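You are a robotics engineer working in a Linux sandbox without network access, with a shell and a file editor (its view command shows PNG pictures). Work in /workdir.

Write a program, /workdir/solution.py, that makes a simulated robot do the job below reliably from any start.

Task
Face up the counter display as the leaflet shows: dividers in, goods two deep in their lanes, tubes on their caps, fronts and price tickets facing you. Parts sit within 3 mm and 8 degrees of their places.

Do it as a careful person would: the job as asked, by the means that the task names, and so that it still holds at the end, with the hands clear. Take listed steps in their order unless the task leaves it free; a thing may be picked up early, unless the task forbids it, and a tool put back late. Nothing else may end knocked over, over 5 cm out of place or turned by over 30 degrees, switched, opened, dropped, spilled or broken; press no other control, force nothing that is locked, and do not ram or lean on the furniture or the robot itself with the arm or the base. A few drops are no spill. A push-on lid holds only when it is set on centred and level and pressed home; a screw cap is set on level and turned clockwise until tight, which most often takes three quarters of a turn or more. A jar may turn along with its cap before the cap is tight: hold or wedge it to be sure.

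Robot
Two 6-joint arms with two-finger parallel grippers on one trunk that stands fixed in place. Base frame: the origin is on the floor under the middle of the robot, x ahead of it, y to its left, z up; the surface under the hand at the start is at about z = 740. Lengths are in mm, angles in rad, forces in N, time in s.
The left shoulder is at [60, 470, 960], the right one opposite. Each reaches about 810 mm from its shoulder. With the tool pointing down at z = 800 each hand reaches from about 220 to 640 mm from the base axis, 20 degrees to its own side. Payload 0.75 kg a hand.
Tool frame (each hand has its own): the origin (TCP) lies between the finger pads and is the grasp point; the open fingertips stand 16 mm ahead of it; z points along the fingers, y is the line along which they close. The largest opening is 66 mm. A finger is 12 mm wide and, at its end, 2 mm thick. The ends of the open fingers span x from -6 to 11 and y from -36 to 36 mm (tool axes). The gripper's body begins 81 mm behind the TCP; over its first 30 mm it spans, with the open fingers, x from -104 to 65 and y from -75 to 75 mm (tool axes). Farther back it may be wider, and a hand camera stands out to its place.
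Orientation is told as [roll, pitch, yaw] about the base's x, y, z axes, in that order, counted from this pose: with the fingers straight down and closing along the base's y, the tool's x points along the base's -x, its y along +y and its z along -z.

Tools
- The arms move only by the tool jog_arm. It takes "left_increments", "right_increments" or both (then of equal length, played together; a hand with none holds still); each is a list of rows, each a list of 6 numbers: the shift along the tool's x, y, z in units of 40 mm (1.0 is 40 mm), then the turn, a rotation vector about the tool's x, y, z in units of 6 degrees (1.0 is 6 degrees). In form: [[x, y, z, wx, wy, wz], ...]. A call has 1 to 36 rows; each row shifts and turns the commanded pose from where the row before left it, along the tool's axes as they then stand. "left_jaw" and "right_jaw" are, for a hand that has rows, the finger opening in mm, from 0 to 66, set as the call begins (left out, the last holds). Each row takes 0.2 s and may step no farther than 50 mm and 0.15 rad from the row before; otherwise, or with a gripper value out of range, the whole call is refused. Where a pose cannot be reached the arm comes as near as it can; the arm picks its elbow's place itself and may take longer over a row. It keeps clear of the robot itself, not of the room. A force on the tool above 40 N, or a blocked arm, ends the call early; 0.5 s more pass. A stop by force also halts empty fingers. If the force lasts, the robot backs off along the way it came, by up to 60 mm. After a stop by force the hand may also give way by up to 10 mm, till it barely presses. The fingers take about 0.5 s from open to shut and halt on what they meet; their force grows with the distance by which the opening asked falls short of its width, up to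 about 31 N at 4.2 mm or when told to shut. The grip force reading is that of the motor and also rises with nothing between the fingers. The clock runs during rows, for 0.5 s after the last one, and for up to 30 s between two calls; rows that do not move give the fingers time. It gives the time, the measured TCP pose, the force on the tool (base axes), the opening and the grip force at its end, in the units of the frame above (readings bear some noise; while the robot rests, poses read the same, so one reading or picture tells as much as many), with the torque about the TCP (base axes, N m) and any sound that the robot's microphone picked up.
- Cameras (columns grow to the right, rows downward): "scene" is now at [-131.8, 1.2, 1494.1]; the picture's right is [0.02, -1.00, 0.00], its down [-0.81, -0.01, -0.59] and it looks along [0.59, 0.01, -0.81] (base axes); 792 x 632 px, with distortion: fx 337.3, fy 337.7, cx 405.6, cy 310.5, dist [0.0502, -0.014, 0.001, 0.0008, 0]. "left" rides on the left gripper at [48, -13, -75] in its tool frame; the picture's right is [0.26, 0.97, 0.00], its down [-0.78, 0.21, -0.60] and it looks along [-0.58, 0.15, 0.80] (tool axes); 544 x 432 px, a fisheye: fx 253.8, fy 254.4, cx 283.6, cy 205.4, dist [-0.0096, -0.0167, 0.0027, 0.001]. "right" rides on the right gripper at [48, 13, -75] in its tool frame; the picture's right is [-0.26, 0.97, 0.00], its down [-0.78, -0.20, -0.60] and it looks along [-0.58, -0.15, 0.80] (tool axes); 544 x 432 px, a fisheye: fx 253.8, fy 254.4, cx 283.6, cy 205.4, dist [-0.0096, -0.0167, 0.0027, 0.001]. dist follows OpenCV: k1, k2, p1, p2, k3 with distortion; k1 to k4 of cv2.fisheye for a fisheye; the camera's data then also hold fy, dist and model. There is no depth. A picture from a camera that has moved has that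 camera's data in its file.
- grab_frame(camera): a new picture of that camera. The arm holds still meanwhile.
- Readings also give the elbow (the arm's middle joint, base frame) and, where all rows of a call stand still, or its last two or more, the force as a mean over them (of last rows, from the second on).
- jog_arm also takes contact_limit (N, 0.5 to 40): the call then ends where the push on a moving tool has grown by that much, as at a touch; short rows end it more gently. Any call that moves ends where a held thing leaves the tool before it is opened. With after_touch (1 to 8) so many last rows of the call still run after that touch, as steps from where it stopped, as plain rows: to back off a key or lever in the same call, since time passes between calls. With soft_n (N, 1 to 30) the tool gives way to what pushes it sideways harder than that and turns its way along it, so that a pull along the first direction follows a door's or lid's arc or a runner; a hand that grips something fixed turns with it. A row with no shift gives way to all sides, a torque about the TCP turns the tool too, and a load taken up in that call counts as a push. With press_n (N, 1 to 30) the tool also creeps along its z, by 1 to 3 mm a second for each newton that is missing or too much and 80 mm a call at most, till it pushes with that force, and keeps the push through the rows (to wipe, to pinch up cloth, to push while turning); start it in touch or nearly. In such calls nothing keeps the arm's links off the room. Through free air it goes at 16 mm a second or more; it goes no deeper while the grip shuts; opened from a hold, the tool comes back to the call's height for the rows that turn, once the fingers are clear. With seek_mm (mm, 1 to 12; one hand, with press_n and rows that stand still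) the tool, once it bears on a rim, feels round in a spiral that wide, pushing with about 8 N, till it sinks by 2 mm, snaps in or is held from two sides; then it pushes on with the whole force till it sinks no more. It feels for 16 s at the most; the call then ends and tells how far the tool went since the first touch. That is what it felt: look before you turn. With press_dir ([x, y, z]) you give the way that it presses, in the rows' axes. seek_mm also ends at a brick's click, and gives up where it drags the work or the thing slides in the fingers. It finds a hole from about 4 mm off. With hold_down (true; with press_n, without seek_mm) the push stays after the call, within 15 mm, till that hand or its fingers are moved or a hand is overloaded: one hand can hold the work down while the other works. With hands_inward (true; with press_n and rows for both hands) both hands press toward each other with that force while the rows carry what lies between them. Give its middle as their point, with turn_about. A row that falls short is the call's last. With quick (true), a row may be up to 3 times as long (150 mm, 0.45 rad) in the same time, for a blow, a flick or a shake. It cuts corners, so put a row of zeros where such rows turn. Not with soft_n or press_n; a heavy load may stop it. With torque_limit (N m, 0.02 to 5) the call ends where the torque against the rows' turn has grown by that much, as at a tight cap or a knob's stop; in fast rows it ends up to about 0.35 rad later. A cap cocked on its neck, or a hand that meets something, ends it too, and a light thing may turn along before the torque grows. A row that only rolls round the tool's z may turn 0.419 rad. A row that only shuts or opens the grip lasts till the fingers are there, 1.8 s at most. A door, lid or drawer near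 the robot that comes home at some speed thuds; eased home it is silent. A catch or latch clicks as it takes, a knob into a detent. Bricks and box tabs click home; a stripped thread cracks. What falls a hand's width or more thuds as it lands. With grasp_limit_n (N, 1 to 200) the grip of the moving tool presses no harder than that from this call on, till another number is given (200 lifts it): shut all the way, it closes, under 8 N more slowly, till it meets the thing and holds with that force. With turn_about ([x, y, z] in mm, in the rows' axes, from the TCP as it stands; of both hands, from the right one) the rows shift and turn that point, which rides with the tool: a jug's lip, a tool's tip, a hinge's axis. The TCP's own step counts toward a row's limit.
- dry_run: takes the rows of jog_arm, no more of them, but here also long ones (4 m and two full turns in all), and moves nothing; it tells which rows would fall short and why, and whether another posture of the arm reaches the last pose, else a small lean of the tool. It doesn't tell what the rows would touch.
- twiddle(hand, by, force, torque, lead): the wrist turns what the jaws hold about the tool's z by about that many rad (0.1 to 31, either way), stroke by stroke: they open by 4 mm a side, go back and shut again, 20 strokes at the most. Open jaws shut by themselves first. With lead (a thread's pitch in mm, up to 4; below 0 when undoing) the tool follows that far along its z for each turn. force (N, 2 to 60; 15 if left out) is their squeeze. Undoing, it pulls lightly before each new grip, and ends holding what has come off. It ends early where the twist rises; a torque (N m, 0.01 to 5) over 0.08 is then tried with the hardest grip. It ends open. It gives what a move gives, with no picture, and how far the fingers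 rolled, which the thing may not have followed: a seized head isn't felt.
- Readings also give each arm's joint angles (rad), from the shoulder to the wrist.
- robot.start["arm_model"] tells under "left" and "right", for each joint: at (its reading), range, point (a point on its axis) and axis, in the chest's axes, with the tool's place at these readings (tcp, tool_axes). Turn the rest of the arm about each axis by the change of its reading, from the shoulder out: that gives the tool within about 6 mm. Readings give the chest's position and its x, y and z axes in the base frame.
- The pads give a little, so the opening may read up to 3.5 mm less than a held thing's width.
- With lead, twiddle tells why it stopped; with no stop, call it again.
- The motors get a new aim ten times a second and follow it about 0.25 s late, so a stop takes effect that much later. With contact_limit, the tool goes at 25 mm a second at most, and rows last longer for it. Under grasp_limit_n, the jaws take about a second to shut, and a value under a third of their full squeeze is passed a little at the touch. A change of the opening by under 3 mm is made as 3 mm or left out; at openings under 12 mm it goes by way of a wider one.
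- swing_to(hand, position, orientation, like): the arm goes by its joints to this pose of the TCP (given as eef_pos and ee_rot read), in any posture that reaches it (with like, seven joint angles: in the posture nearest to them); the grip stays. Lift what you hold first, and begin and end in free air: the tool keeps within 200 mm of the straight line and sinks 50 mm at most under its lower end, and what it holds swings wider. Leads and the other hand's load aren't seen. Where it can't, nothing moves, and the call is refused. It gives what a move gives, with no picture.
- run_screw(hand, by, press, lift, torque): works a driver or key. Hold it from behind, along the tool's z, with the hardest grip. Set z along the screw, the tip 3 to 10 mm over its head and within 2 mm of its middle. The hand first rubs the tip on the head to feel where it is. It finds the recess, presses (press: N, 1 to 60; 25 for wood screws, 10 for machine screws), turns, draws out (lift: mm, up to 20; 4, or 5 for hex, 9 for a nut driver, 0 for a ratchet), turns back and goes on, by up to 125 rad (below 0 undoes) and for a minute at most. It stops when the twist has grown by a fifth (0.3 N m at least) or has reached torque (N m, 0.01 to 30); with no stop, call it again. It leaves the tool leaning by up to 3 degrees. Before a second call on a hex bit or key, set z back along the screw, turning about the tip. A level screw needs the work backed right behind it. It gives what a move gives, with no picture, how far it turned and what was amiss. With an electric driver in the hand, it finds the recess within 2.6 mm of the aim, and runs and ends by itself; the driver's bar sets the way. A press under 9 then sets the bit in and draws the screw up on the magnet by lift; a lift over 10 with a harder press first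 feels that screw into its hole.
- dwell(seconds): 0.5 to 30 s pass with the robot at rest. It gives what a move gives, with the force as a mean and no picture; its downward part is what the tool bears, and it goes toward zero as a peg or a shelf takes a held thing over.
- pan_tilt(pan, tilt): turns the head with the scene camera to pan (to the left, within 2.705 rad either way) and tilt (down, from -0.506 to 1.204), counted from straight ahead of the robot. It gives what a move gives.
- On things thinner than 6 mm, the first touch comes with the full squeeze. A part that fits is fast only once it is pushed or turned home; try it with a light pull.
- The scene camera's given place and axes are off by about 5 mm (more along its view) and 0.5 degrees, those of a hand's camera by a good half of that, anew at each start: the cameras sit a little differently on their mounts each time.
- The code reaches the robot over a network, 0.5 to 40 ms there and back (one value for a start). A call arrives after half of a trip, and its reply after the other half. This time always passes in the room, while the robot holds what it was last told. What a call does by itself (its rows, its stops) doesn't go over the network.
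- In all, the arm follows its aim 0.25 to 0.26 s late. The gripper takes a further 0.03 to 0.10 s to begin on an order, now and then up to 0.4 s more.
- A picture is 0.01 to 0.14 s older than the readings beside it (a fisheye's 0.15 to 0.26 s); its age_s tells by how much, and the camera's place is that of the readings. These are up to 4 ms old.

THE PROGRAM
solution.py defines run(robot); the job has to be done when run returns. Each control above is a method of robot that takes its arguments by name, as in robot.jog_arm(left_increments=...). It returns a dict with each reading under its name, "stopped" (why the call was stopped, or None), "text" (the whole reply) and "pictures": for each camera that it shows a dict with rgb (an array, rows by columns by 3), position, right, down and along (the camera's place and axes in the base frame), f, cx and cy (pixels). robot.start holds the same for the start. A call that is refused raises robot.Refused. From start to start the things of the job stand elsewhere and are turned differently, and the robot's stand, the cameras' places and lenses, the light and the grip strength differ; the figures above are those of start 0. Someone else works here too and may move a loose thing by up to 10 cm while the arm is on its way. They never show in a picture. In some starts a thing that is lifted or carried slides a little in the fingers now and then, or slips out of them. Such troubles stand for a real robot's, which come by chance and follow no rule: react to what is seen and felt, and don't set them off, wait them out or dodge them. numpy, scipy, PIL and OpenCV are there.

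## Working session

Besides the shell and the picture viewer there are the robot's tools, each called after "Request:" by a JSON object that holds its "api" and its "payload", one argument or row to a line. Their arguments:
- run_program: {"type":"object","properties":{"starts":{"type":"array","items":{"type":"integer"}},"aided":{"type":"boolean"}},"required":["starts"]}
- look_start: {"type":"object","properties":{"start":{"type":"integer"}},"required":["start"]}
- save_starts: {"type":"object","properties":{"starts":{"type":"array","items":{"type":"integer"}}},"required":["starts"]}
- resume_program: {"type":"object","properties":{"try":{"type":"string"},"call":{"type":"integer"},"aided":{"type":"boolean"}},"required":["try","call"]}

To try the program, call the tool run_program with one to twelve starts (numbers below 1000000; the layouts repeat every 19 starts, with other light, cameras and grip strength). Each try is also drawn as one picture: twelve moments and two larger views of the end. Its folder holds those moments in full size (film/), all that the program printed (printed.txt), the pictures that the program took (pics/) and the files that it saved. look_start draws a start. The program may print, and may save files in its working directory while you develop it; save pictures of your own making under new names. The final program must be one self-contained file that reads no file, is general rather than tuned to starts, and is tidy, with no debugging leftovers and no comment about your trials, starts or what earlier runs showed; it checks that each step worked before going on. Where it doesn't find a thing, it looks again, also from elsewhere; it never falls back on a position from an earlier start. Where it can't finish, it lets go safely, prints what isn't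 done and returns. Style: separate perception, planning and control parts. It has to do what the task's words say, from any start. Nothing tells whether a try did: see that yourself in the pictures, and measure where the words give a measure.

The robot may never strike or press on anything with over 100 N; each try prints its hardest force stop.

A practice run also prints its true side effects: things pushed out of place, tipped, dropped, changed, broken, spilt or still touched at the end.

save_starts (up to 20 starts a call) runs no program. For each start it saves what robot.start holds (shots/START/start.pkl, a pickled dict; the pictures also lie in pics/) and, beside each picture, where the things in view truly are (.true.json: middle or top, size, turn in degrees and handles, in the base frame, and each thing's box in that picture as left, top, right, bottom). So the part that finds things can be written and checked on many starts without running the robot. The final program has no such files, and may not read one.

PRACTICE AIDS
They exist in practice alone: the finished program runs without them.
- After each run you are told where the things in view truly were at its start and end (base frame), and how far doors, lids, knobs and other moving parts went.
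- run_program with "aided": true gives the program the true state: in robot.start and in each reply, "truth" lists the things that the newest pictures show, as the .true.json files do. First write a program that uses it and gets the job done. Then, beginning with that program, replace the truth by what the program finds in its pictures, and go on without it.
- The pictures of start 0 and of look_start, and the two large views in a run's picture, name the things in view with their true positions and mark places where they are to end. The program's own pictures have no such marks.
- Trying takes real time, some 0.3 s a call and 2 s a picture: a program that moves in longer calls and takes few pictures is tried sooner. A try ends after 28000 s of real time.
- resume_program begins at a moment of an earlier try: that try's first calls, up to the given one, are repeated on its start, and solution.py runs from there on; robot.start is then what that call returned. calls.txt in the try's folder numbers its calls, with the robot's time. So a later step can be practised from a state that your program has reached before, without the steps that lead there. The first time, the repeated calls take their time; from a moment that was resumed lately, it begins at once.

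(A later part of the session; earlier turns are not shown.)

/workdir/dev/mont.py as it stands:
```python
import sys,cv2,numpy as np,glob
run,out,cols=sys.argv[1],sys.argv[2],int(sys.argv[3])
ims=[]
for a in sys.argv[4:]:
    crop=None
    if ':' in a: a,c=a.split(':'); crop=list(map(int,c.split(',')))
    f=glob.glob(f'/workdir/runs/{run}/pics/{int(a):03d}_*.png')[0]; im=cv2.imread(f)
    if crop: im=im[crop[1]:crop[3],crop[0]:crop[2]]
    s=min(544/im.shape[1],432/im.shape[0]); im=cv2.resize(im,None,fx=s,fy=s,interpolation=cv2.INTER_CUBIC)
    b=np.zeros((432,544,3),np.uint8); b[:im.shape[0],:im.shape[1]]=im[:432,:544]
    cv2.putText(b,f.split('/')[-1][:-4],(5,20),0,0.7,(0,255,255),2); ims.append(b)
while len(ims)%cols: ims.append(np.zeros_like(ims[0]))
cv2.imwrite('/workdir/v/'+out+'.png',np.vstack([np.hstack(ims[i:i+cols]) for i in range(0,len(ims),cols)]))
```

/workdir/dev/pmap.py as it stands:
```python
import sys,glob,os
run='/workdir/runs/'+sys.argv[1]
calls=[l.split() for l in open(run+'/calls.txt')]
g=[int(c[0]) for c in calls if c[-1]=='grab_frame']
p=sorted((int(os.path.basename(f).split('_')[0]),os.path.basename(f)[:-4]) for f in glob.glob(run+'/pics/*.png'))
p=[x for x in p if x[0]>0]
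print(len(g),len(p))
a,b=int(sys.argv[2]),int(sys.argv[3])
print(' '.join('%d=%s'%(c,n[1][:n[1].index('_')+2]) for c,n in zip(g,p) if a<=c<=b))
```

Request:
{"api": "run_program", "payload": {
  "starts": [86,87,88,89,90,91,92,93]
}}

```text
start 86: the program ran to its end; ended at 2079 s after 977 calls; force stops 0; side effects: none; picture: runs/034_start86/film.png
truly, at the start (base frame, mm): lane divider middle [333.0, -71.0, 767.0], turned -4.0 degrees; lane divider middle [299.0, -265.0, 767.0], turned -176.0 degrees; lane divider middle [355.0, -198.0, 767.0], turned 7.0 degrees; orange tube middle [708.0, 257.0, 835.0], turned -3.0 degrees; orange tube middle [395.0, -431.0, 835.0], turned 32.0 degrees; orange price ticket middle [408.0, -178.0, 770.0], turned -90.0 degrees; navy tube middle [384.0, -334.0, 840.0], turned -90.0 degrees; navy tube middle [442.0, 453.0, 840.0], turned 108.0 degrees; blue price ticket middle [408.0, -8.0, 770.0], turned -90.0 degrees; white tube middle [454.0, 221.0, 825.0], turned -114.0 degrees; white tube middle [537.0, -360.0, 825.0], turned 50.0 degrees; white price ticket middle [408.0, 77.0, 770.0], turned -90.0 degrees; green serum box middle [654.0, -399.0, 807.0], turned 45.0 degrees; green serum box middle [548.0, 393.0, 807.0], turned -105.0 degrees; green price ticket middle [408.0, -93.0, 770.0], turned -90.0 degrees
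truly, at the end (base frame, mm): lane divider middle [576.0, 29.0, 787.0], turned 90.0 degrees; lane divider middle [576.0, -130.0, 787.0], turned -90.0 degrees; lane divider middle [576.0, -50.0, 787.0], turned 90.0 degrees; orange tube middle [544.0, 70.0, 865.0], turned -90.0 degrees; orange tube middle [600.0, 70.0, 865.0], turned -90.0 degrees; orange price ticket middle [490.0, 71.0, 784.0], turned -90.0 degrees; navy tube middle [545.0, -10.0, 870.0], turned -90.0 degrees; navy tube middle [601.0, -10.0, 870.0], turned -90.0 degrees; blue price ticket middle [490.0, -9.0, 784.0], turned -90.0 degrees; white tube middle [542.0, -90.0, 855.0], turned -88.0 degrees; white tube middle [601.0, -90.0, 855.0], turned -91.0 degrees; white price ticket middle [490.0, -91.0, 784.0], turned -90.0 degrees; green serum box middle [601.0, -170.0, 837.0], turned -90.0 degrees; green serum box middle [545.0, -170.0, 837.0], turned -91.0 degrees; green price ticket middle [490.0, -171.0, 784.0], turned -90.0 degrees
The display is faced up.

start 87: the program ran to its end; ended at 2315 s after 1050 calls; force stops 0; side effects: none; picture: runs/034_start87/film.png
truly, at the start (base frame, mm): lane divider middle [355.0, 55.0, 767.0], turned 10.0 degrees; lane divider middle [344.0, -104.0, 767.0], turned -27.0 degrees; lane divider middle [412.0, -278.0, 767.0], turned -69.0 degrees; orange tube middle [545.0, 149.0, 835.0], turned 155.0 degrees; orange tube middle [617.0, -394.0, 835.0], turned 126.0 degrees; orange price ticket middle [408.0, -178.0, 770.0], turned -90.0 degrees; navy tube middle [611.0, -300.0, 840.0], turned -163.0 degrees; navy tube middle [610.0, 342.0, 840.0], turned 115.0 degrees; blue price ticket middle [408.0, -8.0, 770.0],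 turned -90.0 degrees; white tube middle [628.0, 242.0, 825.0], turned 11.0 degrees; white tube middle [392.0, -356.0, 825.0], turned -87.0 degrees; white price ticket middle [408.0, 77.0, 770.0], turned -90.0 degrees; green serum box middle [525.0, -450.0, 807.0], turned 69.0 degrees; green serum box middle [445.0, 375.0, 807.0], turned 51.0 degrees; green price ticket middle [408.0, -93.0, 770.0], turned -90.0 degrees
truly, at the end (base frame, mm): lane divider middle [576.0, 29.0, 787.0], turned 90.0 degrees; lane divider middle [576.0, -130.0, 787.0], turned 90.0 degrees; lane divider middle [575.0, -50.0, 787.0], turned 90.0 degrees; orange tube middle [601.0, 69.0, 865.0], turned -89.0 degrees; orange tube middle [543.0, 70.0, 865.0], turned -90.0 degrees; orange price ticket middle [490.0, 70.0, 784.0], turned -90.0 degrees; navy tube middle [600.0, -9.0, 870.0], turned -89.0 degrees; navy tube middle [543.0, -10.0, 870.0], turned -90.0 degrees; blue price ticket middle [490.0, -10.0, 784.0], turned -90.0 degrees; white tube middle [544.0, -91.0, 855.0], turned -88.0 degrees; white tube middle [601.0, -90.0, 855.0], turned -90.0 degrees; white price ticket middle [490.0, -89.0, 784.0], turned -90.0 degrees; green serum box middle [601.0, -170.0, 837.0], turned -89.0 degrees; green serum box middle [544.0, -171.0, 837.0], turned -90.0 degrees; green price ticket middle [490.0, -169.0, 784.0], turned -90.0 degrees
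The display is faced up.

start 88: the program ran to its end; ended at 1902 s after 822 calls; force stops 0; side effects: none; picture: runs/034_start88/film.png
truly, at the start (base frame, mm): lane divider middle [293.0, 123.0, 767.0], turned -30.0 degrees; lane divider middle [269.0, -79.0, 767.0], turned -10.0 degrees; lane divider middle [353.0, -407.0, 767.0], turned -43.0 degrees; orange tube middle [355.0, 231.0, 835.0], turned -100.0 degrees; orange tube middle [516.0, -398.0, 835.0], turned -169.0 degrees; orange price ticket middle [358.0, -228.0, 770.0], turned -90.0 degrees; navy tube middle [614.0, -267.0, 840.0], turned -142.0 degrees; navy tube middle [516.0, 379.0, 840.0], turned -115.0 degrees; blue price ticket middle [358.0, -58.0, 770.0], turned -90.0 degrees; white tube middle [503.0, 199.0, 825.0], turned 145.0 degrees; white tube middle [422.0, -287.0, 825.0], turned 98.0 degrees; white price ticket middle [358.0, 27.0, 770.0], turned -90.0 degrees; green serum box middle [400.0, -171.0, 807.0], turned -173.0 degrees; green serum box middle [660.0, 168.0, 807.0], turned 140.0 degrees; green price ticket middle [358.0, -143.0, 770.0], turned -90.0 degrees
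truly, at the end (base frame, mm): lane divider middle [525.0, -100.0, 787.0], turned -90.0 degrees; lane divider middle [525.0, -180.0, 787.0], turned -90.0 degrees; lane divider middle [525.0, -20.0, 787.0], turned -90.0 degrees; orange tube middle [551.0, 19.0, 865.0], turned -89.0 degrees; orange tube middle [494.0, 19.0, 865.0], turned -89.0 degrees; orange price ticket middle [440.0, 20.0, 784.0], turned -90.0 degrees; navy tube middle [493.0, -59.0, 870.0], turned -89.0 degrees; navy tube middle [552.0, -61.0, 870.0], turned -89.0 degrees; blue price ticket middle [440.0, -61.0, 784.0], turned -90.0 degrees; white tube middle [493.0, -139.0, 855.0], turned -89.0 degrees; white tube middle [550.0, -139.0, 855.0], turned -90.0 degrees; white price ticket middle [440.0, -140.0, 784.0], turned -90.0 degrees; green serum box middle [552.0, -220.0, 837.0], turned -90.0 degrees; green serum box middle [494.0, -220.0, 837.0], turned -90.0 degrees; green price ticket middle [441.0, -219.0, 784.0], turned -90.0 degrees
The display is faced up.

start 89: the program ran to its end; ended at 2518 s after 1148 calls; force stops 0; side effects: none; picture: runs/034_start89/film.png
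truly, at the start (base frame, mm): lane divider middle [455.0, 200.0, 767.0], turned -17.0 degrees; lane divider middle [328.0, 69.0, 767.0], turned -31.0 degrees; lane divider middle [370.0, -185.0, 767.0], turned 178.0 degrees; orange tube middle [526.0, 473.0, 835.0], turned 123.0 degrees; orange tube middle [559.0, -200.0, 835.0], turned -109.0 degrees; orange price ticket middle [408.0, -78.0, 770.0], turned -90.0 degrees; navy tube middle [379.0, -327.0, 840.0], turned 45.0 degrees; navy tube middle [583.0, 269.0, 840.0], turned -125.0 degrees; blue price ticket middle [408.0, 92.0, 770.0], turned -90.0 degrees; white tube middle [682.0, 284.0, 825.0], turned -162.0 degrees; white tube middle [496.0, -311.0, 825.0], turned 21.0 degrees; white price ticket middle [408.0, 177.0, 770.0], turned -90.0 degrees; green serum box middle [538.0, -462.0, 807.0], turned -175.0 degrees; green serum box middle [346.0, 481.0, 807.0], turned -149.0 degrees; green price ticket middle [408.0, 7.0, 770.0], turned -90.0 degrees
truly, at the end (base frame, mm): lane divider middle [575.0, 50.0, 787.0], turned 90.0 degrees; lane divider middle [576.0, 130.0, 787.0], turned -90.0 degrees; lane divider middle [576.0, -30.0, 787.0], turned -90.0 degrees; orange tube middle [602.0, 170.0, 865.0], turned -90.0 degrees; orange tube middle [543.0, 170.0, 865.0], turned -90.0 degrees; orange price ticket middle [490.0, 170.0, 784.0], turned -90.0 degrees; navy tube middle [543.0, 91.0, 870.0], turned -89.0 degrees; navy tube middle [599.0, 89.0, 870.0], turned -90.0 degrees; blue price ticket middle [491.0, 91.0, 784.0], turned -90.0 degrees; white tube middle [544.0, 10.0, 855.0], turned -91.0 degrees; white tube middle [601.0, 10.0, 855.0], turned -90.0 degrees; white price ticket middle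 [490.0, 11.0, 784.0], turned -90.0 degrees; green serum box middle [602.0, -69.0, 837.0], turned -90.0 degrees; green serum box middle [545.0, -70.0, 837.0], turned -90.0 degrees; green price ticket middle [490.0, -70.0, 784.0], turned -90.0 degrees
The display is faced up.

start 90: the program ran to its end; ended at 2540 s after 1141 calls; force stops 0; side effects: none; picture: runs/034_start90/film.png
truly, at the start (base frame, mm): lane divider middle [537.0, 406.0, 767.0], turned 130.0 degrees; lane divider middle [291.0, 81.0, 767.0], turned 25.0 degrees; lane divider middle [365.0, -164.0, 767.0], turned -166.0 degrees; orange tube middle [353.0, 437.0, 835.0], turned -172.0 degrees; orange tube middle [621.0, -229.0, 835.0], turned 38.0 degrees; orange price ticket middle [358.0, -28.0, 770.0], turned -90.0 degrees; navy tube middle [497.0, -350.0, 840.0], turned -27.0 degrees; navy tube middle [285.0, 573.0, 840.0], turned 114.0 degrees; blue price ticket middle [358.0, 142.0, 770.0], turned -90.0 degrees; white tube middle [699.0, 302.0, 825.0], turned 31.0 degrees; white tube middle [643.0, -80.0, 825.0], turned -113.0 degrees; white price ticket middle [358.0, 227.0, 770.0], turned -90.0 degrees; green serum box middle [360.0, -301.0, 807.0], turned 75.0 degrees; green serum box middle [482.0, 584.0, 807.0], turned 166.0 degrees; green price ticket middle [358.0, 57.0, 770.0], turned -90.0 degrees
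truly, at the end (base frame, mm): lane divider middle [525.0, 180.0, 787.0], turned 90.0 degrees; lane divider middle [525.0, 100.0, 787.0], turned -90.0 degrees; lane divider middle [525.0, 20.0, 787.0], turned -90.0 degrees; orange tube middle [551.0, 221.0, 865.0], turned -88.0 degrees; orange tube middle [494.0, 221.0, 865.0], turned -91.0 degrees; orange price ticket middle [440.0, 219.0, 784.0], turned -90.0 degrees; navy tube middle [494.0, 139.0, 870.0], turned -90.0 degrees; navy tube middle [550.0, 140.0, 870.0], turned -91.0 degrees; blue price ticket middle [440.0, 141.0, 784.0], turned -90.0 degrees; white tube middle [551.0, 61.0, 855.0], turned -89.0 degrees; white tube middle [494.0, 59.0, 855.0], turned -90.0 degrees; white price ticket middle [440.0, 60.0, 784.0], turned -90.0 degrees; green serum box middle [495.0, -19.0, 837.0], turned -90.0 degrees; green serum box middle [551.0, -21.0, 837.0], turned -90.0 degrees; green price ticket middle [440.0, -20.0, 784.0], turned -90.0 degrees
The display is faced up.

start 91: the program ran to its end; ended at 2483 s after 1117 calls; force stops 0; side effects: none; picture: runs/034_start91/film.png
truly, at the start (base frame, mm): lane divider middle [290.0, 235.0, 767.0], turned 151.0 degrees; lane divider middle [285.0, -36.0, 767.0], turned 151.0 degrees; lane divider middle [407.0, 74.0, 767.0], turned 6.0 degrees; orange tube middle [610.0, 348.0, 835.0], turned -36.0 degrees; orange tube middle [640.0, -167.0, 835.0], turned 59.0 degrees; orange price ticket middle [358.0, -28.0, 770.0], turned -90.0 degrees; navy tube middle [370.0, -192.0, 840.0], turned 68.0 degrees; navy tube middle [608.0, 478.0, 840.0], turned 30.0 degrees; blue price ticket middle [358.0, 142.0, 770.0], turned -90.0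 degrees; white tube middle [444.0, 414.0, 825.0], turned -75.0 degrees; white tube middle [638.0, -2.0, 825.0], turned 75.0 degrees; white price ticket middle [358.0, 227.0, 770.0], turned -90.0 degrees; green serum box middle [352.0, -297.0, 807.0], turned 145.0 degrees; green serum box middle [420.0, 512.0, 807.0], turned -89.0 degrees; green price ticket middle [358.0, 57.0, 770.0], turned -90.0 degrees
truly, at the end (base frame, mm): lane divider middle [526.0, 100.0, 787.0], turned 90.0 degrees; lane divider middle [525.0, 180.0, 787.0], turned 90.0 degrees; lane divider middle [526.0, 19.0, 787.0], turned 90.0 degrees; orange tube middle [550.0, 220.0, 865.0], turned -90.0 degrees; orange tube middle [493.0, 219.0, 865.0], turned -89.0 degrees; orange price ticket middle [440.0, 221.0, 784.0], turned -90.0 degrees; navy tube middle [494.0, 141.0, 870.0], turned -91.0 degrees; navy tube middle [551.0, 140.0, 870.0], turned -90.0 degrees; blue price ticket middle [440.0, 141.0, 784.0], turned -90.0 degrees; white tube middle [551.0, 60.0, 855.0], turned -91.0 degrees; white tube middle [494.0, 60.0, 855.0], turned -90.0 degrees; white price ticket middle [440.0, 60.0, 784.0], turned -90.0 degrees; green serum box middle [551.0, -20.0, 837.0], turned -90.0 degrees; green serum box middle [495.0, -20.0, 837.0], turned -90.0 degrees; green price ticket middle [440.0, -19.0, 784.0], turned -90.0 degrees
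Trying anew, for something has been moved.
Trying anew, for the left hand is held up by something.
The display is faced up.

start 92: the program ran to its end; ended at 2437 s after 1106 calls; force stops 0; side effects: none; picture: runs/034_start92/film.png
truly, at the start (base frame, mm): lane divider middle [298.0, 219.0, 767.0], turned 6.0 degrees; lane divider middle [322.0, -135.0, 767.0], turned 115.0 degrees; lane divider middle [444.0, -175.0, 767.0], turned 133.0 degrees; orange tube middle [314.0, 369.0, 835.0], turned -160.0 degrees; orange tube middle [596.0, -304.0, 835.0], turned 139.0 degrees; orange price ticket middle [358.0, -27.0, 770.0], turned -90.0 degrees; navy tube middle [570.0, -151.0, 840.0], turned 98.0 degrees; navy tube middle [460.0, 425.0, 840.0], turned -9.0 degrees; blue price ticket middle [358.0, 143.0, 770.0], turned -90.0 degrees; white tube middle [680.0, 372.0, 825.0], turned 145.0 degrees; white tube middle [299.0, -284.0, 825.0], turned 45.0 degrees; white price ticket middle [358.0, 228.0, 770.0], turned -90.0 degrees; green serum box middle [394.0, -301.0, 807.0], turned 141.0 degrees; green serum box middle [410.0, 513.0, 807.0], turned 157.0 degrees; green price ticket middle [358.0, 58.0, 770.0], turned -90.0 degrees
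truly, at the end (base frame, mm): lane divider middle [526.0, 180.0, 787.0], turned -90.0 degrees; lane divider middle [526.0, 100.0, 787.0], turned -90.0 degrees; lane divider middle [526.0, 20.0, 787.0], turned -90.0 degrees; orange tube middle [549.0, 219.0, 865.0], turned -90.0 degrees; orange tube middle [492.0, 219.0, 865.0], turned -90.0 degrees; orange price ticket middle [440.0, 219.0, 784.0], turned -90.0 degrees; navy tube middle [492.0, 141.0, 870.0], turned -90.0 degrees; navy tube middle [552.0, 140.0, 870.0], turned -91.0 degrees; blue price ticket middle [440.0, 141.0, 784.0], turned -90.0 degrees; white tube middle [549.0, 60.0, 855.0], turned -89.0 degrees; white tube middle [493.0, 60.0, 855.0], turned -90.0 degrees; white price ticket middle [440.0, 61.0, 784.0], turned -90.0 degrees; green serum box middle [551.0, -20.0, 837.0], turned -90.0 degrees; green serum box middle [495.0, -19.0, 837.0], turned -90.0 degrees; green price ticket middle [440.0, -19.0, 784.0], turned -90.0 degrees
The display is faced up.

start 93: the program ran to its end; ended at 1841 s after 876 calls; force stops 0; side effects: none; picture: runs/034_start93/film.png
truly, at the start (base frame, mm): lane divider middle [312.0, 258.0, 767.0], turned 19.0 degrees; lane divider middle [430.0, -134.0, 767.0], turned 138.0 degrees; lane divider middle [401.0, 97.0, 767.0], turned -4.0 degrees; orange tube middle [341.0, 373.0, 835.0], turned -106.0 degrees; orange tube middle [529.0, -292.0, 835.0], turned 121.0 degrees; orange price ticket middle [358.0, -28.0, 770.0], turned -90.0 degrees; navy tube middle [683.0, -354.0, 840.0], turned 24.0 degrees; navy tube middle [329.0, 500.0, 840.0], turned -40.0 degrees; blue price ticket middle [358.0, 142.0, 770.0], turned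 -90.0 degrees; white tube middle [716.0, 352.0, 825.0], turned -56.0 degrees; white tube middle [316.0, -196.0, 825.0], turned 19.0 degrees; white price ticket middle [358.0, 227.0, 770.0], turned -90.0 degrees; green serum box middle [400.0, -285.0, 807.0], turned -122.0 degrees; green serum box middle [504.0, 530.0, 807.0], turned 113.0 degrees; green price ticket middle [358.0, 57.0, 770.0], turned -90.0 degrees; leaflet middle [749.0, 49.0, 873.0], turned -108.0 degrees
truly, at the end (base frame, mm): lane divider middle [526.0, 180.0, 787.0], turned 90.0 degrees; lane divider middle [526.0, 20.0, 787.0], turned -90.0 degrees; lane divider middle [526.0, 99.0, 787.0], turned -90.0 degrees; orange tube middle [551.0, 219.0, 865.0], turned -89.0 degrees; orange tube middle [493.0, 220.0, 865.0], turned -90.0 degrees; orange price ticket middle [440.0, 219.0, 784.0], turned -90.0 degrees; navy tube middle [493.0, 140.0, 870.0], turned -90.0 degrees; navy tube middle [549.0, 139.0, 870.0], turned -90.0 degrees; blue price ticket middle [440.0, 141.0, 784.0], turned -90.0 degrees; white tube middle [550.0, 60.0, 855.0], turned -90.0 degrees; white tube middle [493.0, 60.0, 855.0], turned -91.0 degrees; white price ticket middle [440.0, 61.0, 784.0], turned -90.0 degrees; green serum box middle [552.0, -21.0, 837.0], turned -90.0 degrees; green serum box middle [495.0, -20.0, 837.0], turned -90.0 degrees; green price ticket middle [440.0, -20.0, 784.0], turned -90.0 degrees
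The display is faced up.
```

View /workdir/runs/034_start91/film.png

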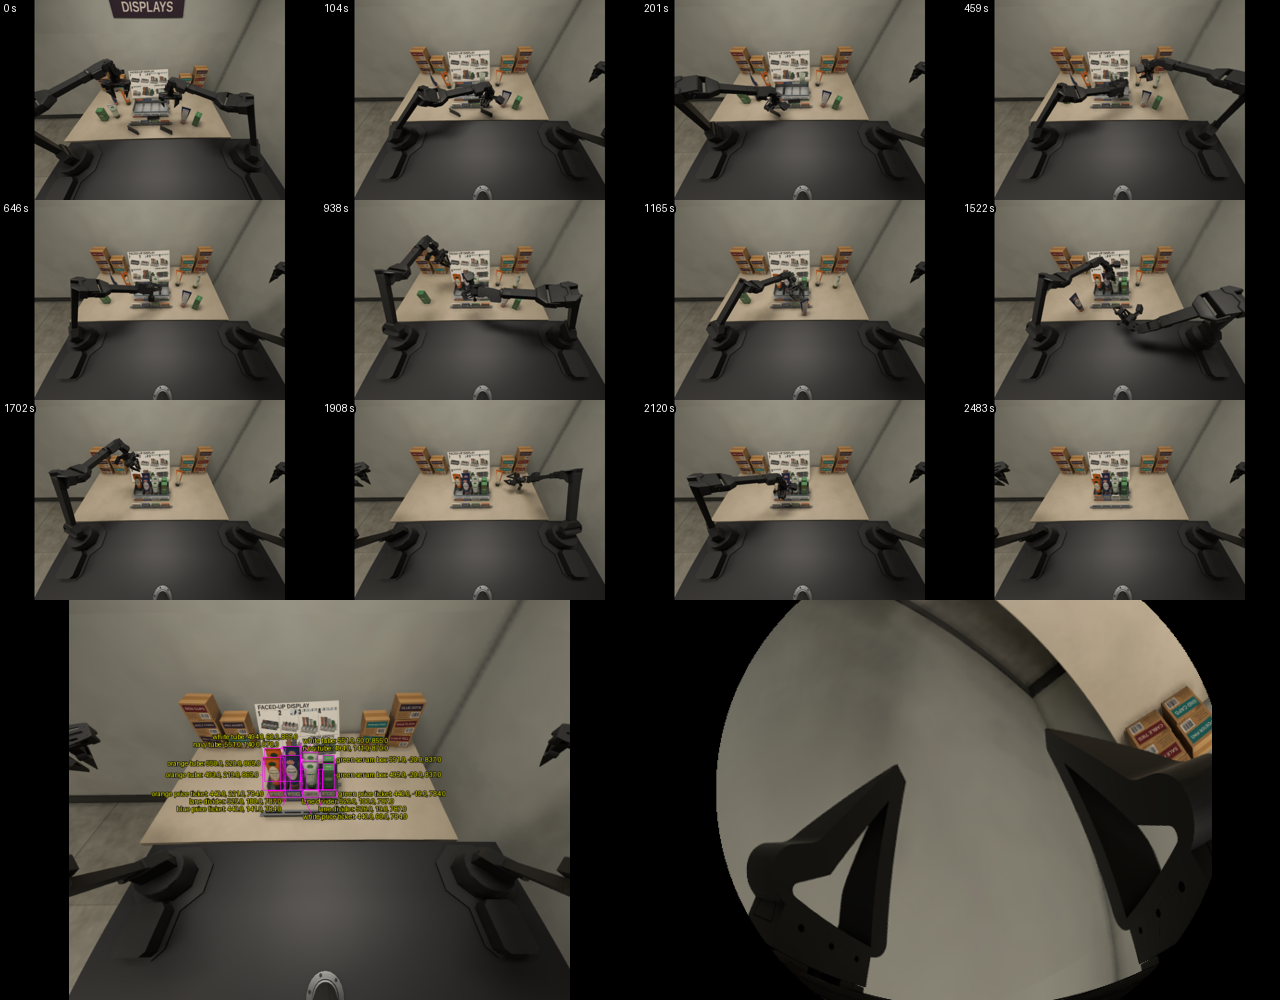

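```bash
cd /workdir; cat runs/034_start91/printed.txt; python dev/pmap.py 034_start91 1 1200 | tr ' ' '\n' | grep _s | tr '\n' ' '; grep -n swing runs/034_start91/calls.txt
```

```text
Trying anew, for something has been moved.
Trying anew, for the left hand is held up by something.
The display is faced up.
6=008_s 36=050_s 40=055_s 46=063_s 79=102_s 112=139_s 158=191_s 181=216_s 225=264_s 233=272_s 272=313_s 303=345_s 336=379_s 368=412_s 428=474_s 465=512_s 511=560_s 543=593_s 568=618_s 606=657_s 635=686_s 699=751_s 761=814_s 806=860_s 859=914_s 893=948_s 944=1000_s 988=1044_s 1033=1089_s 1071=1127_s 1:1 0.9 s swing_to
3:3 5.8 s swing_to
201:201 473.6 s swing_to
```

```bash
cd /workdir && python dev/pmap.py 034_start91 178 240; sed -n '192,212p' runs/034_start91/calls.txt | tr '\n' ';'
```

```text
405 405
181=216_s 182=217_l 184=219_l 194=230_l 195=231_r 197=233_l 198=234_r 207=244_l 208=245_r 210=247_l 211=248_r 217=255_l 218=256_r 220=258_l 221=259_r 225=264_s 227=266_l 229=268_l 233=272_s 234=273_l 236=275_l
192 459.1 s jog_arm;193 460.7 s jog_arm;194 460.7 s grab_frame;195 461.3 s grab_frame;196 467.0 s jog_arm;197 467.0 s grab_frame;198 467.7 s grab_frame;199 471.2 s jog_arm;200 472.8 s jog_arm;201 473.6 s swing_to;202 477.7 s jog_arm;203 484.1 s jog_arm;204 487.6 s jog_arm;205 490.5 s jog_arm;206 498.4 s jog_arm;207 498.4 s grab_frame;208 498.7 s grab_frame;209 503.6 s jog_arm;210 503.6 s grab_frame;211 505.4 s grab_frame;212 508.2 s jog_arm;
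```

```bash
cd /workdir && python dev/mont.py 034_start91 a 3 230 231 233 234 244 245
```

```text
(no output)
```

View /workdir/v/a.png

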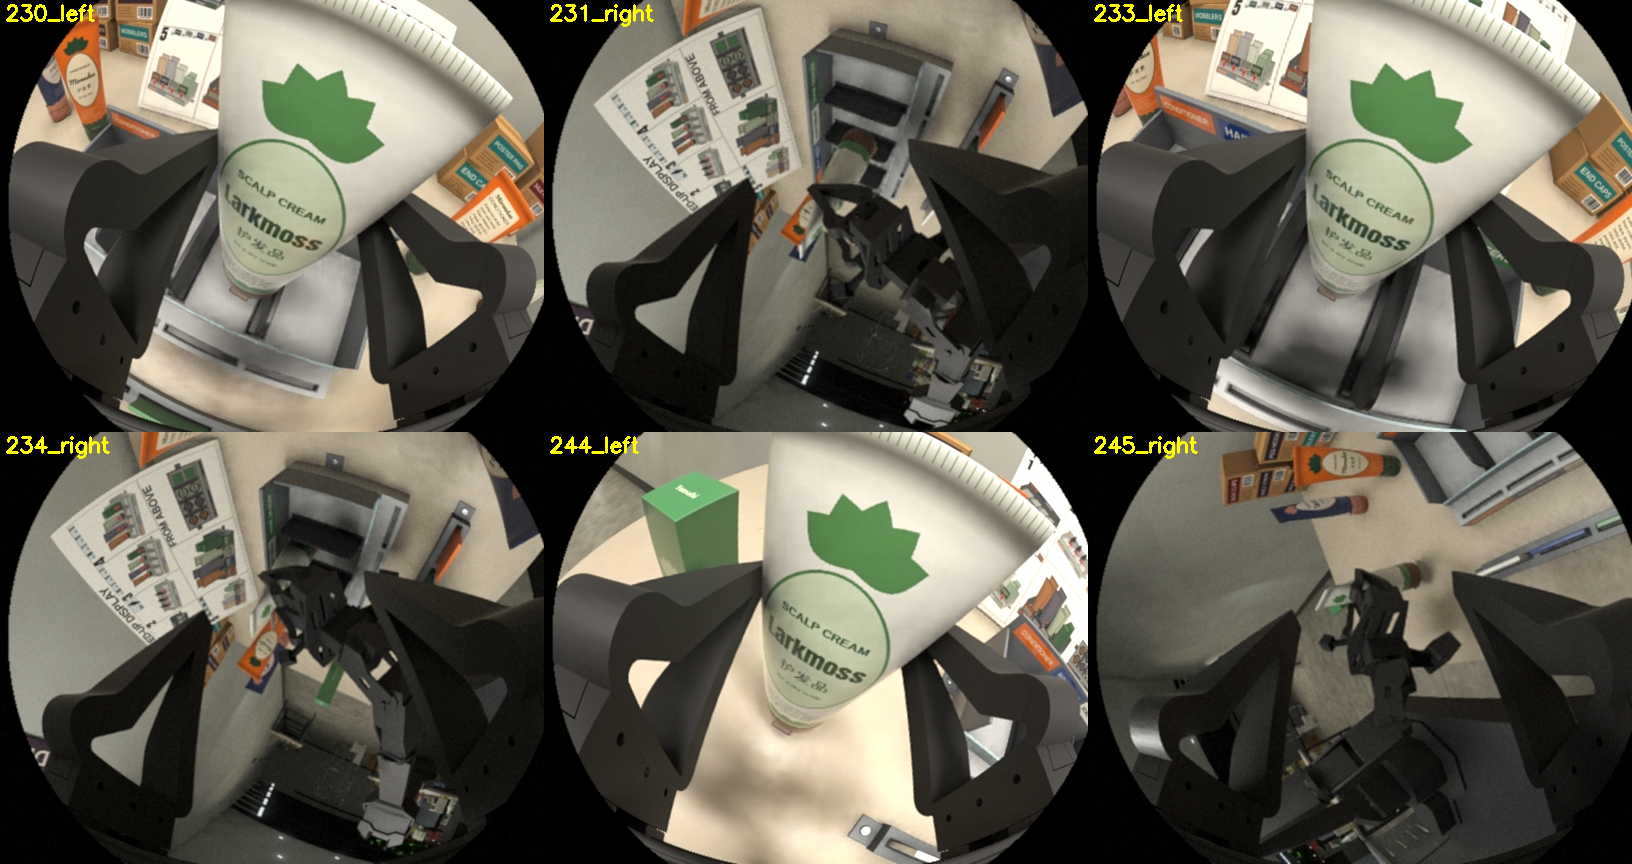

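Request:
{"api": "run_program", "payload": {
  "starts": [94,95,96,97,98,99,100,101]
}}

```text
start 94: the program ran to its end; ended at 2200 s after 1009 calls; force stops 0; side effects: none; picture: runs/035_start94/film.png
truly, at the start (base frame, mm): lane divider middle [274.0, -5.0, 767.0], turned -168.0 degrees; lane divider middle [284.0, -185.0, 767.0], turned 22.0 degrees; lane divider middle [497.0, -513.0, 767.0], turned -11.0 degrees; orange tube middle [524.0, 86.0, 835.0], turned 6.0 degrees; orange tube middle [340.0, -585.0, 835.0], turned 46.0 degrees; orange price ticket middle [358.0, -278.0, 770.0], turned -90.0 degrees; navy tube middle [540.0, -412.0, 840.0], turned -7.0 degrees; navy tube middle [377.0, 185.0, 840.0], turned 25.0 degrees; blue price ticket middle [358.0, -108.0, 770.0], turned -90.0 degrees; white tube middle [629.0, 65.0, 825.0], turned -135.0 degrees; white tube middle [422.0, -396.0, 825.0], turned -141.0 degrees; white price ticket middle [358.0, -23.0, 770.0], turned -90.0 degrees; green serum box middle [285.0, -397.0, 807.0], turned -105.0 degrees; green serum box middle [352.0, 339.0, 807.0], turned 106.0 degrees; green price ticket middle [358.0, -193.0, 770.0], turned -90.0 degrees
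truly, at the end (base frame, mm): lane divider middle [526.0, -150.0, 787.0], turned 90.0 degrees; lane divider middle [526.0, -69.0, 787.0], turned 90.0 degrees; lane divider middle [525.0, -230.0, 787.0], turned 90.0 degrees; orange tube middle [552.0, -31.0, 865.0], turned -89.0 degrees; orange tube middle [493.0, -29.0, 865.0], turned -90.0 degrees; orange price ticket middle [440.0, -29.0, 784.0], turned -90.0 degrees; navy tube middle [550.0, -110.0, 870.0], turned -90.0 degrees; navy tube middle [494.0, -110.0, 870.0], turned -90.0 degrees; blue price ticket middle [440.0, -110.0, 784.0], turned -90.0 degrees; white tube middle [493.0, -189.0, 855.0], turned -90.0 degrees; white tube middle [551.0, -189.0, 855.0], turned -91.0 degrees; white price ticket middle [440.0, -191.0, 784.0], turned -90.0 degrees; green serum box middle [551.0, -270.0, 837.0], turned -90.0 degrees; green serum box middle [494.0, -270.0, 837.0], turned -90.0 degrees; green price ticket middle [440.0, -270.0, 784.0], turned -90.0 degrees
Trying anew, for the right hand is held up by something.
The display is faced up.

start 95: the program ran to its end; ended at 2122 s after 971 calls; force stops 0; side effects: none; picture: runs/035_start95/film.png
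truly, at the start (base frame, mm): lane divider middle [340.0, 142.0, 767.0], turned -6.0 degrees; lane divider middle [328.0, -76.0, 767.0], turned 135.0 degrees; lane divider middle [402.0, -354.0, 767.0], turned -23.0 degrees; orange tube middle [466.0, 238.0, 835.0], turned 28.0 degrees; orange tube middle [606.0, -459.0, 835.0], turned -111.0 degrees; orange price ticket middle [408.0, -178.0, 770.0], turned -90.0 degrees; navy tube middle [506.0, -303.0, 840.0], turned -92.0 degrees; navy tube middle [384.0, 434.0, 840.0], turned -134.0 degrees; blue price ticket middle [408.0, -8.0, 770.0], turned -90.0 degrees; white tube middle [346.0, 316.0, 825.0], turned -166.0 degrees; white tube middle [499.0, -456.0, 825.0], turned 97.0 degrees; white price ticket middle [408.0, 77.0, 770.0], turned -90.0 degrees; green serum box middle [591.0, -327.0, 807.0], turned -168.0 degrees; green serum box middle [612.0, 288.0, 807.0], turned 22.0 degrees; green price ticket middle [408.0, -93.0, 770.0], turned -90.0 degrees
truly, at the end (base frame, mm): lane divider middle [576.0, 29.0, 787.0], turned 90.0 degrees; lane divider middle [576.0, -130.0, 787.0], turned -90.0 degrees; lane divider middle [576.0, -50.0, 787.0], turned -90.0 degrees; orange tube middle [600.0, 69.0, 865.0], turned -88.0 degrees; orange tube middle [545.0, 71.0, 865.0], turned -89.0 degrees; orange price ticket middle [490.0, 70.0, 784.0], turned -90.0 degrees; navy tube middle [602.0, -10.0, 870.0], turned -91.0 degrees; navy tube middle [546.0, -10.0, 870.0], turned -91.0 degrees; blue price ticket middle [490.0, -11.0, 784.0], turned -90.0 degrees; white tube middle [542.0, -89.0, 855.0], turned -88.0 degrees; white tube middle [601.0, -89.0, 855.0], turned -91.0 degrees; white price ticket middle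 [490.0, -89.0, 784.0], turned -90.0 degrees; green serum box middle [601.0, -171.0, 837.0], turned -90.0 degrees; green serum box middle [544.0, -169.0, 837.0], turned -90.0 degrees; green price ticket middle [490.0, -169.0, 784.0], turned -90.0 degrees
Trying anew, for the left arm was stopped: stopped in row 7 (left hand): the held thing left the tool; the commanded pose is now the measured one.
The display is faced up.

start 96: the program ran to its end; ended at 2014 s after 899 calls; force stops 0; side effects: none; picture: runs/035_start96/film.png
truly, at the start (base frame, mm): lane divider middle [330.0, 83.0, 767.0], turned 26.0 degrees; lane divider middle [450.0, -35.0, 767.0], turned 174.0 degrees; lane divider middle [346.0, -231.0, 767.0], turned 100.0 degrees; orange tube middle [614.0, 401.0, 835.0], turned 157.0 degrees; orange tube middle [713.0, -161.0, 835.0], turned 104.0 degrees; orange price ticket middle [408.0, -128.0, 770.0], turned -90.0 degrees; navy tube middle [520.0, -288.0, 840.0], turned -144.0 degrees; navy tube middle [447.0, 462.0, 840.0], turned 155.0 degrees; blue price ticket middle [408.0, 42.0, 770.0], turned -90.0 degrees; white tube middle [432.0, 263.0, 825.0], turned -160.0 degrees; white tube middle [337.0, -67.0, 825.0], turned -136.0 degrees; white price ticket middle [408.0, 127.0, 770.0], turned -90.0 degrees; green serum box middle [681.0, -467.0, 807.0], turned 57.0 degrees; green serum box middle [350.0, 395.0, 807.0], turned 176.0 degrees; green price ticket middle [408.0, -43.0, 770.0], turned -90.0 degrees
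truly, at the end (base frame, mm): lane divider middle [575.0, 0.0, 787.0], turned 90.0 degrees; lane divider middle [576.0, 80.0, 787.0], turned -90.0 degrees; lane divider middle [576.0, -80.0, 787.0], turned -90.0 degrees; orange tube middle [600.0, 119.0, 865.0], turned -90.0 degrees; orange tube middle [544.0, 119.0, 865.0], turned -89.0 degrees; orange price ticket middle [490.0, 120.0, 784.0], turned -90.0 degrees; navy tube middle [602.0, 40.0, 870.0], turned -91.0 degrees; navy tube middle [544.0, 40.0, 870.0], turned -90.0 degrees; blue price ticket middle [490.0, 41.0, 784.0], turned -90.0 degrees; white tube middle [545.0, -39.0, 855.0], turned -90.0 degrees; white tube middle [601.0, -40.0, 855.0], turned -91.0 degrees; white price ticket middle [490.0, -39.0, 784.0], turned -90.0 degrees; green serum box middle [544.0, -121.0, 837.0], turned -90.0 degrees; green serum box middle [600.0, -120.0, 837.0], turned -90.0 degrees; green price ticket middle [490.0, -120.0, 784.0], turned -90.0 degrees
The display is faced up.

start 97: the program ran to its end; ended at 1848 s after 839 calls; force stops 0; side effects: none; picture: runs/035_start97/film.png
truly, at the start (base frame, mm): lane divider middle [436.0, 228.0, 767.0], turned -149.0 degrees; lane divider middle [401.0, -83.0, 767.0], turned -160.0 degrees; lane divider middle [307.0, -414.0, 767.0], turned 69.0 degrees; orange tube middle [488.0, 101.0, 835.0], turned -68.0 degrees; orange tube middle [423.0, -591.0, 835.0], turned 34.0 degrees; orange price ticket middle [358.0, -278.0, 770.0], turned -90.0 degrees; navy tube middle [586.0, -344.0, 840.0], turned -131.0 degrees; navy tube middle [311.0, 129.0, 840.0], turned -23.0 degrees; blue price ticket middle [358.0, -108.0, 770.0],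 turned -90.0 degrees; white tube middle [413.0, 346.0, 825.0], turned 69.0 degrees; white tube middle [551.0, -432.0, 825.0], turned -8.0 degrees; white price ticket middle [358.0, -23.0, 770.0], turned -90.0 degrees; green serum box middle [465.0, -403.0, 807.0], turned -104.0 degrees; green serum box middle [671.0, 195.0, 807.0], turned -48.0 degrees; green price ticket middle [358.0, -193.0, 770.0], turned -90.0 degrees
truly, at the end (base frame, mm): lane divider middle [526.0, -69.0, 787.0], turned 90.0 degrees; lane divider middle [525.0, -150.0, 787.0], turned 90.0 degrees; lane divider middle [526.0, -231.0, 787.0], turned 90.0 degrees; orange tube middle [551.0, -30.0, 865.0], turned -89.0 degrees; orange tube middle [493.0, -29.0, 865.0], turned -90.0 degrees; orange price ticket middle [440.0, -30.0, 784.0], turned -90.0 degrees; navy tube middle [494.0, -109.0, 870.0], turned -90.0 degrees; navy tube middle [552.0, -110.0, 870.0], turned -93.0 degrees; blue price ticket middle [440.0, -111.0, 784.0], turned -90.0 degrees; white tube middle [550.0, -190.0, 855.0], turned -90.0 degrees; white tube middle [493.0, -190.0, 855.0], turned -91.0 degrees; white price ticket middle [441.0, -190.0, 784.0], turned -90.0 degrees; green serum box middle [552.0, -270.0, 837.0], turned -90.0 degrees; green serum box middle [494.0, -271.0, 837.0], turned -90.0 degrees; green price ticket middle [440.0, -271.0, 784.0], turned -90.0 degrees
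The display is faced up.

start 98: the program ran to its end; ended at 2189 s after 947 calls; force stops 0; side effects: none; picture: runs/035_start98/film.png
truly, at the start (base frame, mm): lane divider middle [300.0, 331.0, 767.0], turned 133.0 degrees; lane divider middle [398.0, 132.0, 767.0], turned 0.0 degrees; lane divider middle [327.0, -159.0, 767.0], turned 15.0 degrees; orange tube middle [289.0, 432.0, 835.0], turned -45.0 degrees; orange tube middle [661.0, -116.0, 835.0], turned 108.0 degrees; orange price ticket middle [358.0, -27.0, 770.0], turned -90.0 degrees; navy tube middle [546.0, -304.0, 840.0], turned 123.0 degrees; navy tube middle [402.0, 321.0, 840.0], turned -87.0 degrees; blue price ticket middle [358.0, 143.0, 770.0], turned -90.0 degrees; white tube middle [637.0, 301.0, 825.0], turned 97.0 degrees; white tube middle [366.0, -420.0, 825.0], turned -25.0 degrees; white price ticket middle [358.0, 228.0, 770.0], turned -90.0 degrees; green serum box middle [426.0, -256.0, 807.0], turned -117.0 degrees; green serum box middle [451.0, 503.0, 807.0], turned -103.0 degrees; green price ticket middle [358.0, 58.0, 770.0], turned -90.0 degrees
truly, at the end (base frame, mm): lane divider middle [525.0, 180.0, 787.0], turned 90.0 degrees; lane divider middle [525.0, 101.0, 787.0], turned -90.0 degrees; lane divider middle [525.0, 20.0, 787.0], turned 90.0 degrees; orange tube middle [550.0, 220.0, 865.0], turned -90.0 degrees; orange tube middle [494.0, 221.0, 865.0], turned -90.0 degrees; orange price ticket middle [440.0, 221.0, 784.0], turned -90.0 degrees; navy tube middle [494.0, 140.0, 870.0], turned -90.0 degrees; navy tube middle [550.0, 139.0, 870.0], turned -90.0 degrees; blue price ticket middle [440.0, 141.0, 784.0], turned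 -90.0 degrees; white tube middle [550.0, 59.0, 855.0], turned -89.0 degrees; white tube middle [494.0, 60.0, 855.0], turned -90.0 degrees; white price ticket middle [440.0, 60.0, 784.0], turned -90.0 degrees; green serum box middle [551.0, -19.0, 837.0], turned -90.0 degrees; green serum box middle [495.0, -20.0, 837.0], turned -90.0 degrees; green price ticket middle [440.0, -20.0, 784.0], turned -90.0 degrees
Trying anew, for the left hand is held up by something.
Trying anew, for the right arm finds no free way.
The display is faced up.

start 99: the program ran to its end; ended at 2526 s after 1162 calls; force stops 0; side effects: none; picture: runs/035_start99/film.png
truly, at the start (base frame, mm): lane divider middle [276.0, 94.0, 767.0], turned 12.0 degrees; lane divider middle [403.0, 158.0, 767.0], turned -19.0 degrees; lane divider middle [306.0, -191.0, 767.0], turned -63.0 degrees; orange tube middle [405.0, 484.0, 835.0], turned -67.0 degrees; orange tube middle [473.0, -146.0, 835.0], turned 2.0 degrees; orange price ticket middle [358.0, -28.0, 770.0], turned -90.0 degrees; navy tube middle [593.0, -164.0, 840.0], turned -84.0 degrees; navy tube middle [402.0, 346.0, 840.0], turned 76.0 degrees; blue price ticket middle [358.0, 142.0, 770.0], turned -90.0 degrees; white tube middle [549.0, 372.0, 825.0], turned -27.0 degrees; white tube middle [625.0, 0.0, 825.0], turned 143.0 degrees; white price ticket middle [358.0, 227.0, 770.0], turned -90.0 degrees; green serum box middle [378.0, -295.0, 807.0], turned -90.0 degrees; green serum box middle [390.0, 609.0, 807.0], turned 43.0 degrees; green price ticket middle [358.0, 57.0, 770.0], turned -90.0 degrees
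truly, at the end (base frame, mm): lane divider middle [526.0, 181.0, 787.0], turned -90.0 degrees; lane divider middle [526.0, 100.0, 787.0], turned 90.0 degrees; lane divider middle [526.0, 19.0, 787.0], turned 90.0 degrees; orange tube middle [550.0, 220.0, 865.0], turned -91.0 degrees; orange tube middle [494.0, 219.0, 865.0], turned -90.0 degrees; orange price ticket middle [440.0, 219.0, 784.0], turned -90.0 degrees; navy tube middle [493.0, 139.0, 870.0], turned -90.0 degrees; navy tube middle [551.0, 140.0, 870.0], turned -92.0 degrees; blue price ticket middle [440.0, 141.0, 784.0], turned -90.0 degrees; white tube middle [551.0, 59.0, 855.0], turned -91.0 degrees; white tube middle [493.0, 59.0, 855.0], turned -90.0 degrees; white price ticket middle [440.0, 60.0, 784.0], turned -90.0 degrees; green serum box middle [551.0, -20.0, 837.0], turned -90.0 degrees; green serum box middle [494.0, -20.0, 837.0], turned -90.0 degrees; green price ticket middle [440.0, -19.0, 784.0], turned -90.0 degrees
The display is faced up.

start 100: the program ran to its end; ended at 2328 s after 1081 calls; force stops 0; side effects: none; picture: runs/035_start100/film.png
truly, at the start (base frame, mm): lane divider middle [351.0, 35.0, 767.0], turned -171.0 degrees; lane divider middle [344.0, -185.0, 767.0], turned -136.0 degrees; lane divider middle [368.0, -503.0, 767.0], turned 27.0 degrees; orange tube middle [413.0, 144.0, 835.0], turned 36.0 degrees; orange tube middle [687.0, -306.0, 835.0], turned -177.0 degrees; orange price ticket middle [408.0, -278.0, 770.0], turned -90.0 degrees; navy tube middle [643.0, -427.0, 840.0], turned 64.0 degrees; navy tube middle [491.0, 245.0, 840.0], turned 29.0 degrees; blue price ticket middle [408.0, -108.0, 770.0],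 turned -90.0 degrees; white tube middle [633.0, 128.0, 825.0], turned 42.0 degrees; white tube middle [524.0, -562.0, 825.0], turned 122.0 degrees; white price ticket middle [408.0, -23.0, 770.0], turned -90.0 degrees; green serum box middle [473.0, -438.0, 807.0], turned 119.0 degrees; green serum box middle [506.0, 337.0, 807.0], turned -129.0 degrees; green price ticket middle [408.0, -193.0, 770.0], turned -90.0 degrees
truly, at the end (base frame, mm): lane divider middle [576.0, -69.0, 787.0], turned 90.0 degrees; lane divider middle [576.0, -230.0, 787.0], turned -90.0 degrees; lane divider middle [576.0, -150.0, 787.0], turned 90.0 degrees; orange tube middle [601.0, -30.0, 865.0], turned -89.0 degrees; orange tube middle [543.0, -30.0, 865.0], turned -90.0 degrees; orange price ticket middle [490.0, -30.0, 784.0], turned -90.0 degrees; navy tube middle [600.0, -109.0, 870.0], turned -90.0 degrees; navy tube middle [544.0, -109.0, 870.0], turned -89.0 degrees; blue price ticket middle [490.0, -110.0, 784.0], turned -90.0 degrees; white tube middle [544.0, -189.0, 855.0], turned -90.0 degrees; white tube middle [600.0, -190.0, 855.0], turned -89.0 degrees; white price ticket middle [490.0, -191.0, 784.0], turned -90.0 degrees; green serum box middle [601.0, -270.0, 837.0], turned -90.0 degrees; green serum box middle [544.0, -269.0, 837.0], turned -90.0 degrees; green price ticket middle [490.0, -270.0, 784.0], turned -90.0 degrees
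The display is faced up.

start 101: the program ran to its end; ended at 2124 s after 968 calls; force stops 0; side effects: none; picture: runs/035_start101/film.png
truly, at the start (base frame, mm): lane divider middle [340.0, 151.0, 767.0], turned 156.0 degrees; lane divider middle [339.0, 11.0, 767.0], turned -50.0 degrees; lane divider middle [356.0, -108.0, 767.0], turned 33.0 degrees; orange tube middle [496.0, 178.0, 835.0], turned -13.0 degrees; orange tube middle [545.0, -554.0, 835.0], turned -78.0 degrees; orange price ticket middle [408.0, -227.0, 770.0], turned -90.0 degrees; navy tube middle [451.0, -125.0, 840.0], turned -86.0 degrees; navy tube middle [594.0, 315.0, 840.0], turned -92.0 degrees; blue price ticket middle [408.0, -57.0, 770.0], turned -90.0 degrees; white tube middle [526.0, 418.0, 825.0], turned -71.0 degrees; white tube middle [513.0, -420.0, 825.0], turned 95.0 degrees; white price ticket middle [408.0, 28.0, 770.0], turned -90.0 degrees; green serum box middle [391.0, -380.0, 807.0], turned -100.0 degrees; green serum box middle [360.0, 333.0, 807.0], turned -74.0 degrees; green price ticket middle [408.0, -142.0, 770.0], turned -90.0 degrees
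truly, at the end (base frame, mm): lane divider middle [576.0, -19.0, 787.0], turned 90.0 degrees; lane divider middle [576.0, -180.0, 787.0], turned -90.0 degrees; lane divider middle [576.0, -100.0, 787.0], turned 90.0 degrees; orange tube middle [601.0, 20.0, 865.0], turned -87.0 degrees; orange tube middle [543.0, 20.0, 865.0], turned -93.0 degrees; orange price ticket middle [490.0, 20.0, 784.0], turned -90.0 degrees; navy tube middle [601.0, -59.0, 870.0], turned -89.0 degrees; navy tube middle [544.0, -59.0, 870.0], turned -90.0 degrees; blue price ticket middle [490.0, -61.0, 784.0], turned -90.0 degrees; white tube middle [544.0, -140.0, 855.0], turned -89.0 degrees; white tube middle [598.0, -138.0, 855.0], turned -94.0 degrees; white price ticket middle [490.0, -140.0, 784.0], turned -90.0 degrees; green serum box middle [600.0, -219.0, 837.0], turned -90.0 degrees; green serum box middle [544.0, -221.0, 837.0], turned -90.0 degrees; green price ticket middle [490.0, -220.0, 784.0], turned -90.0 degrees
The display is faced up.
```

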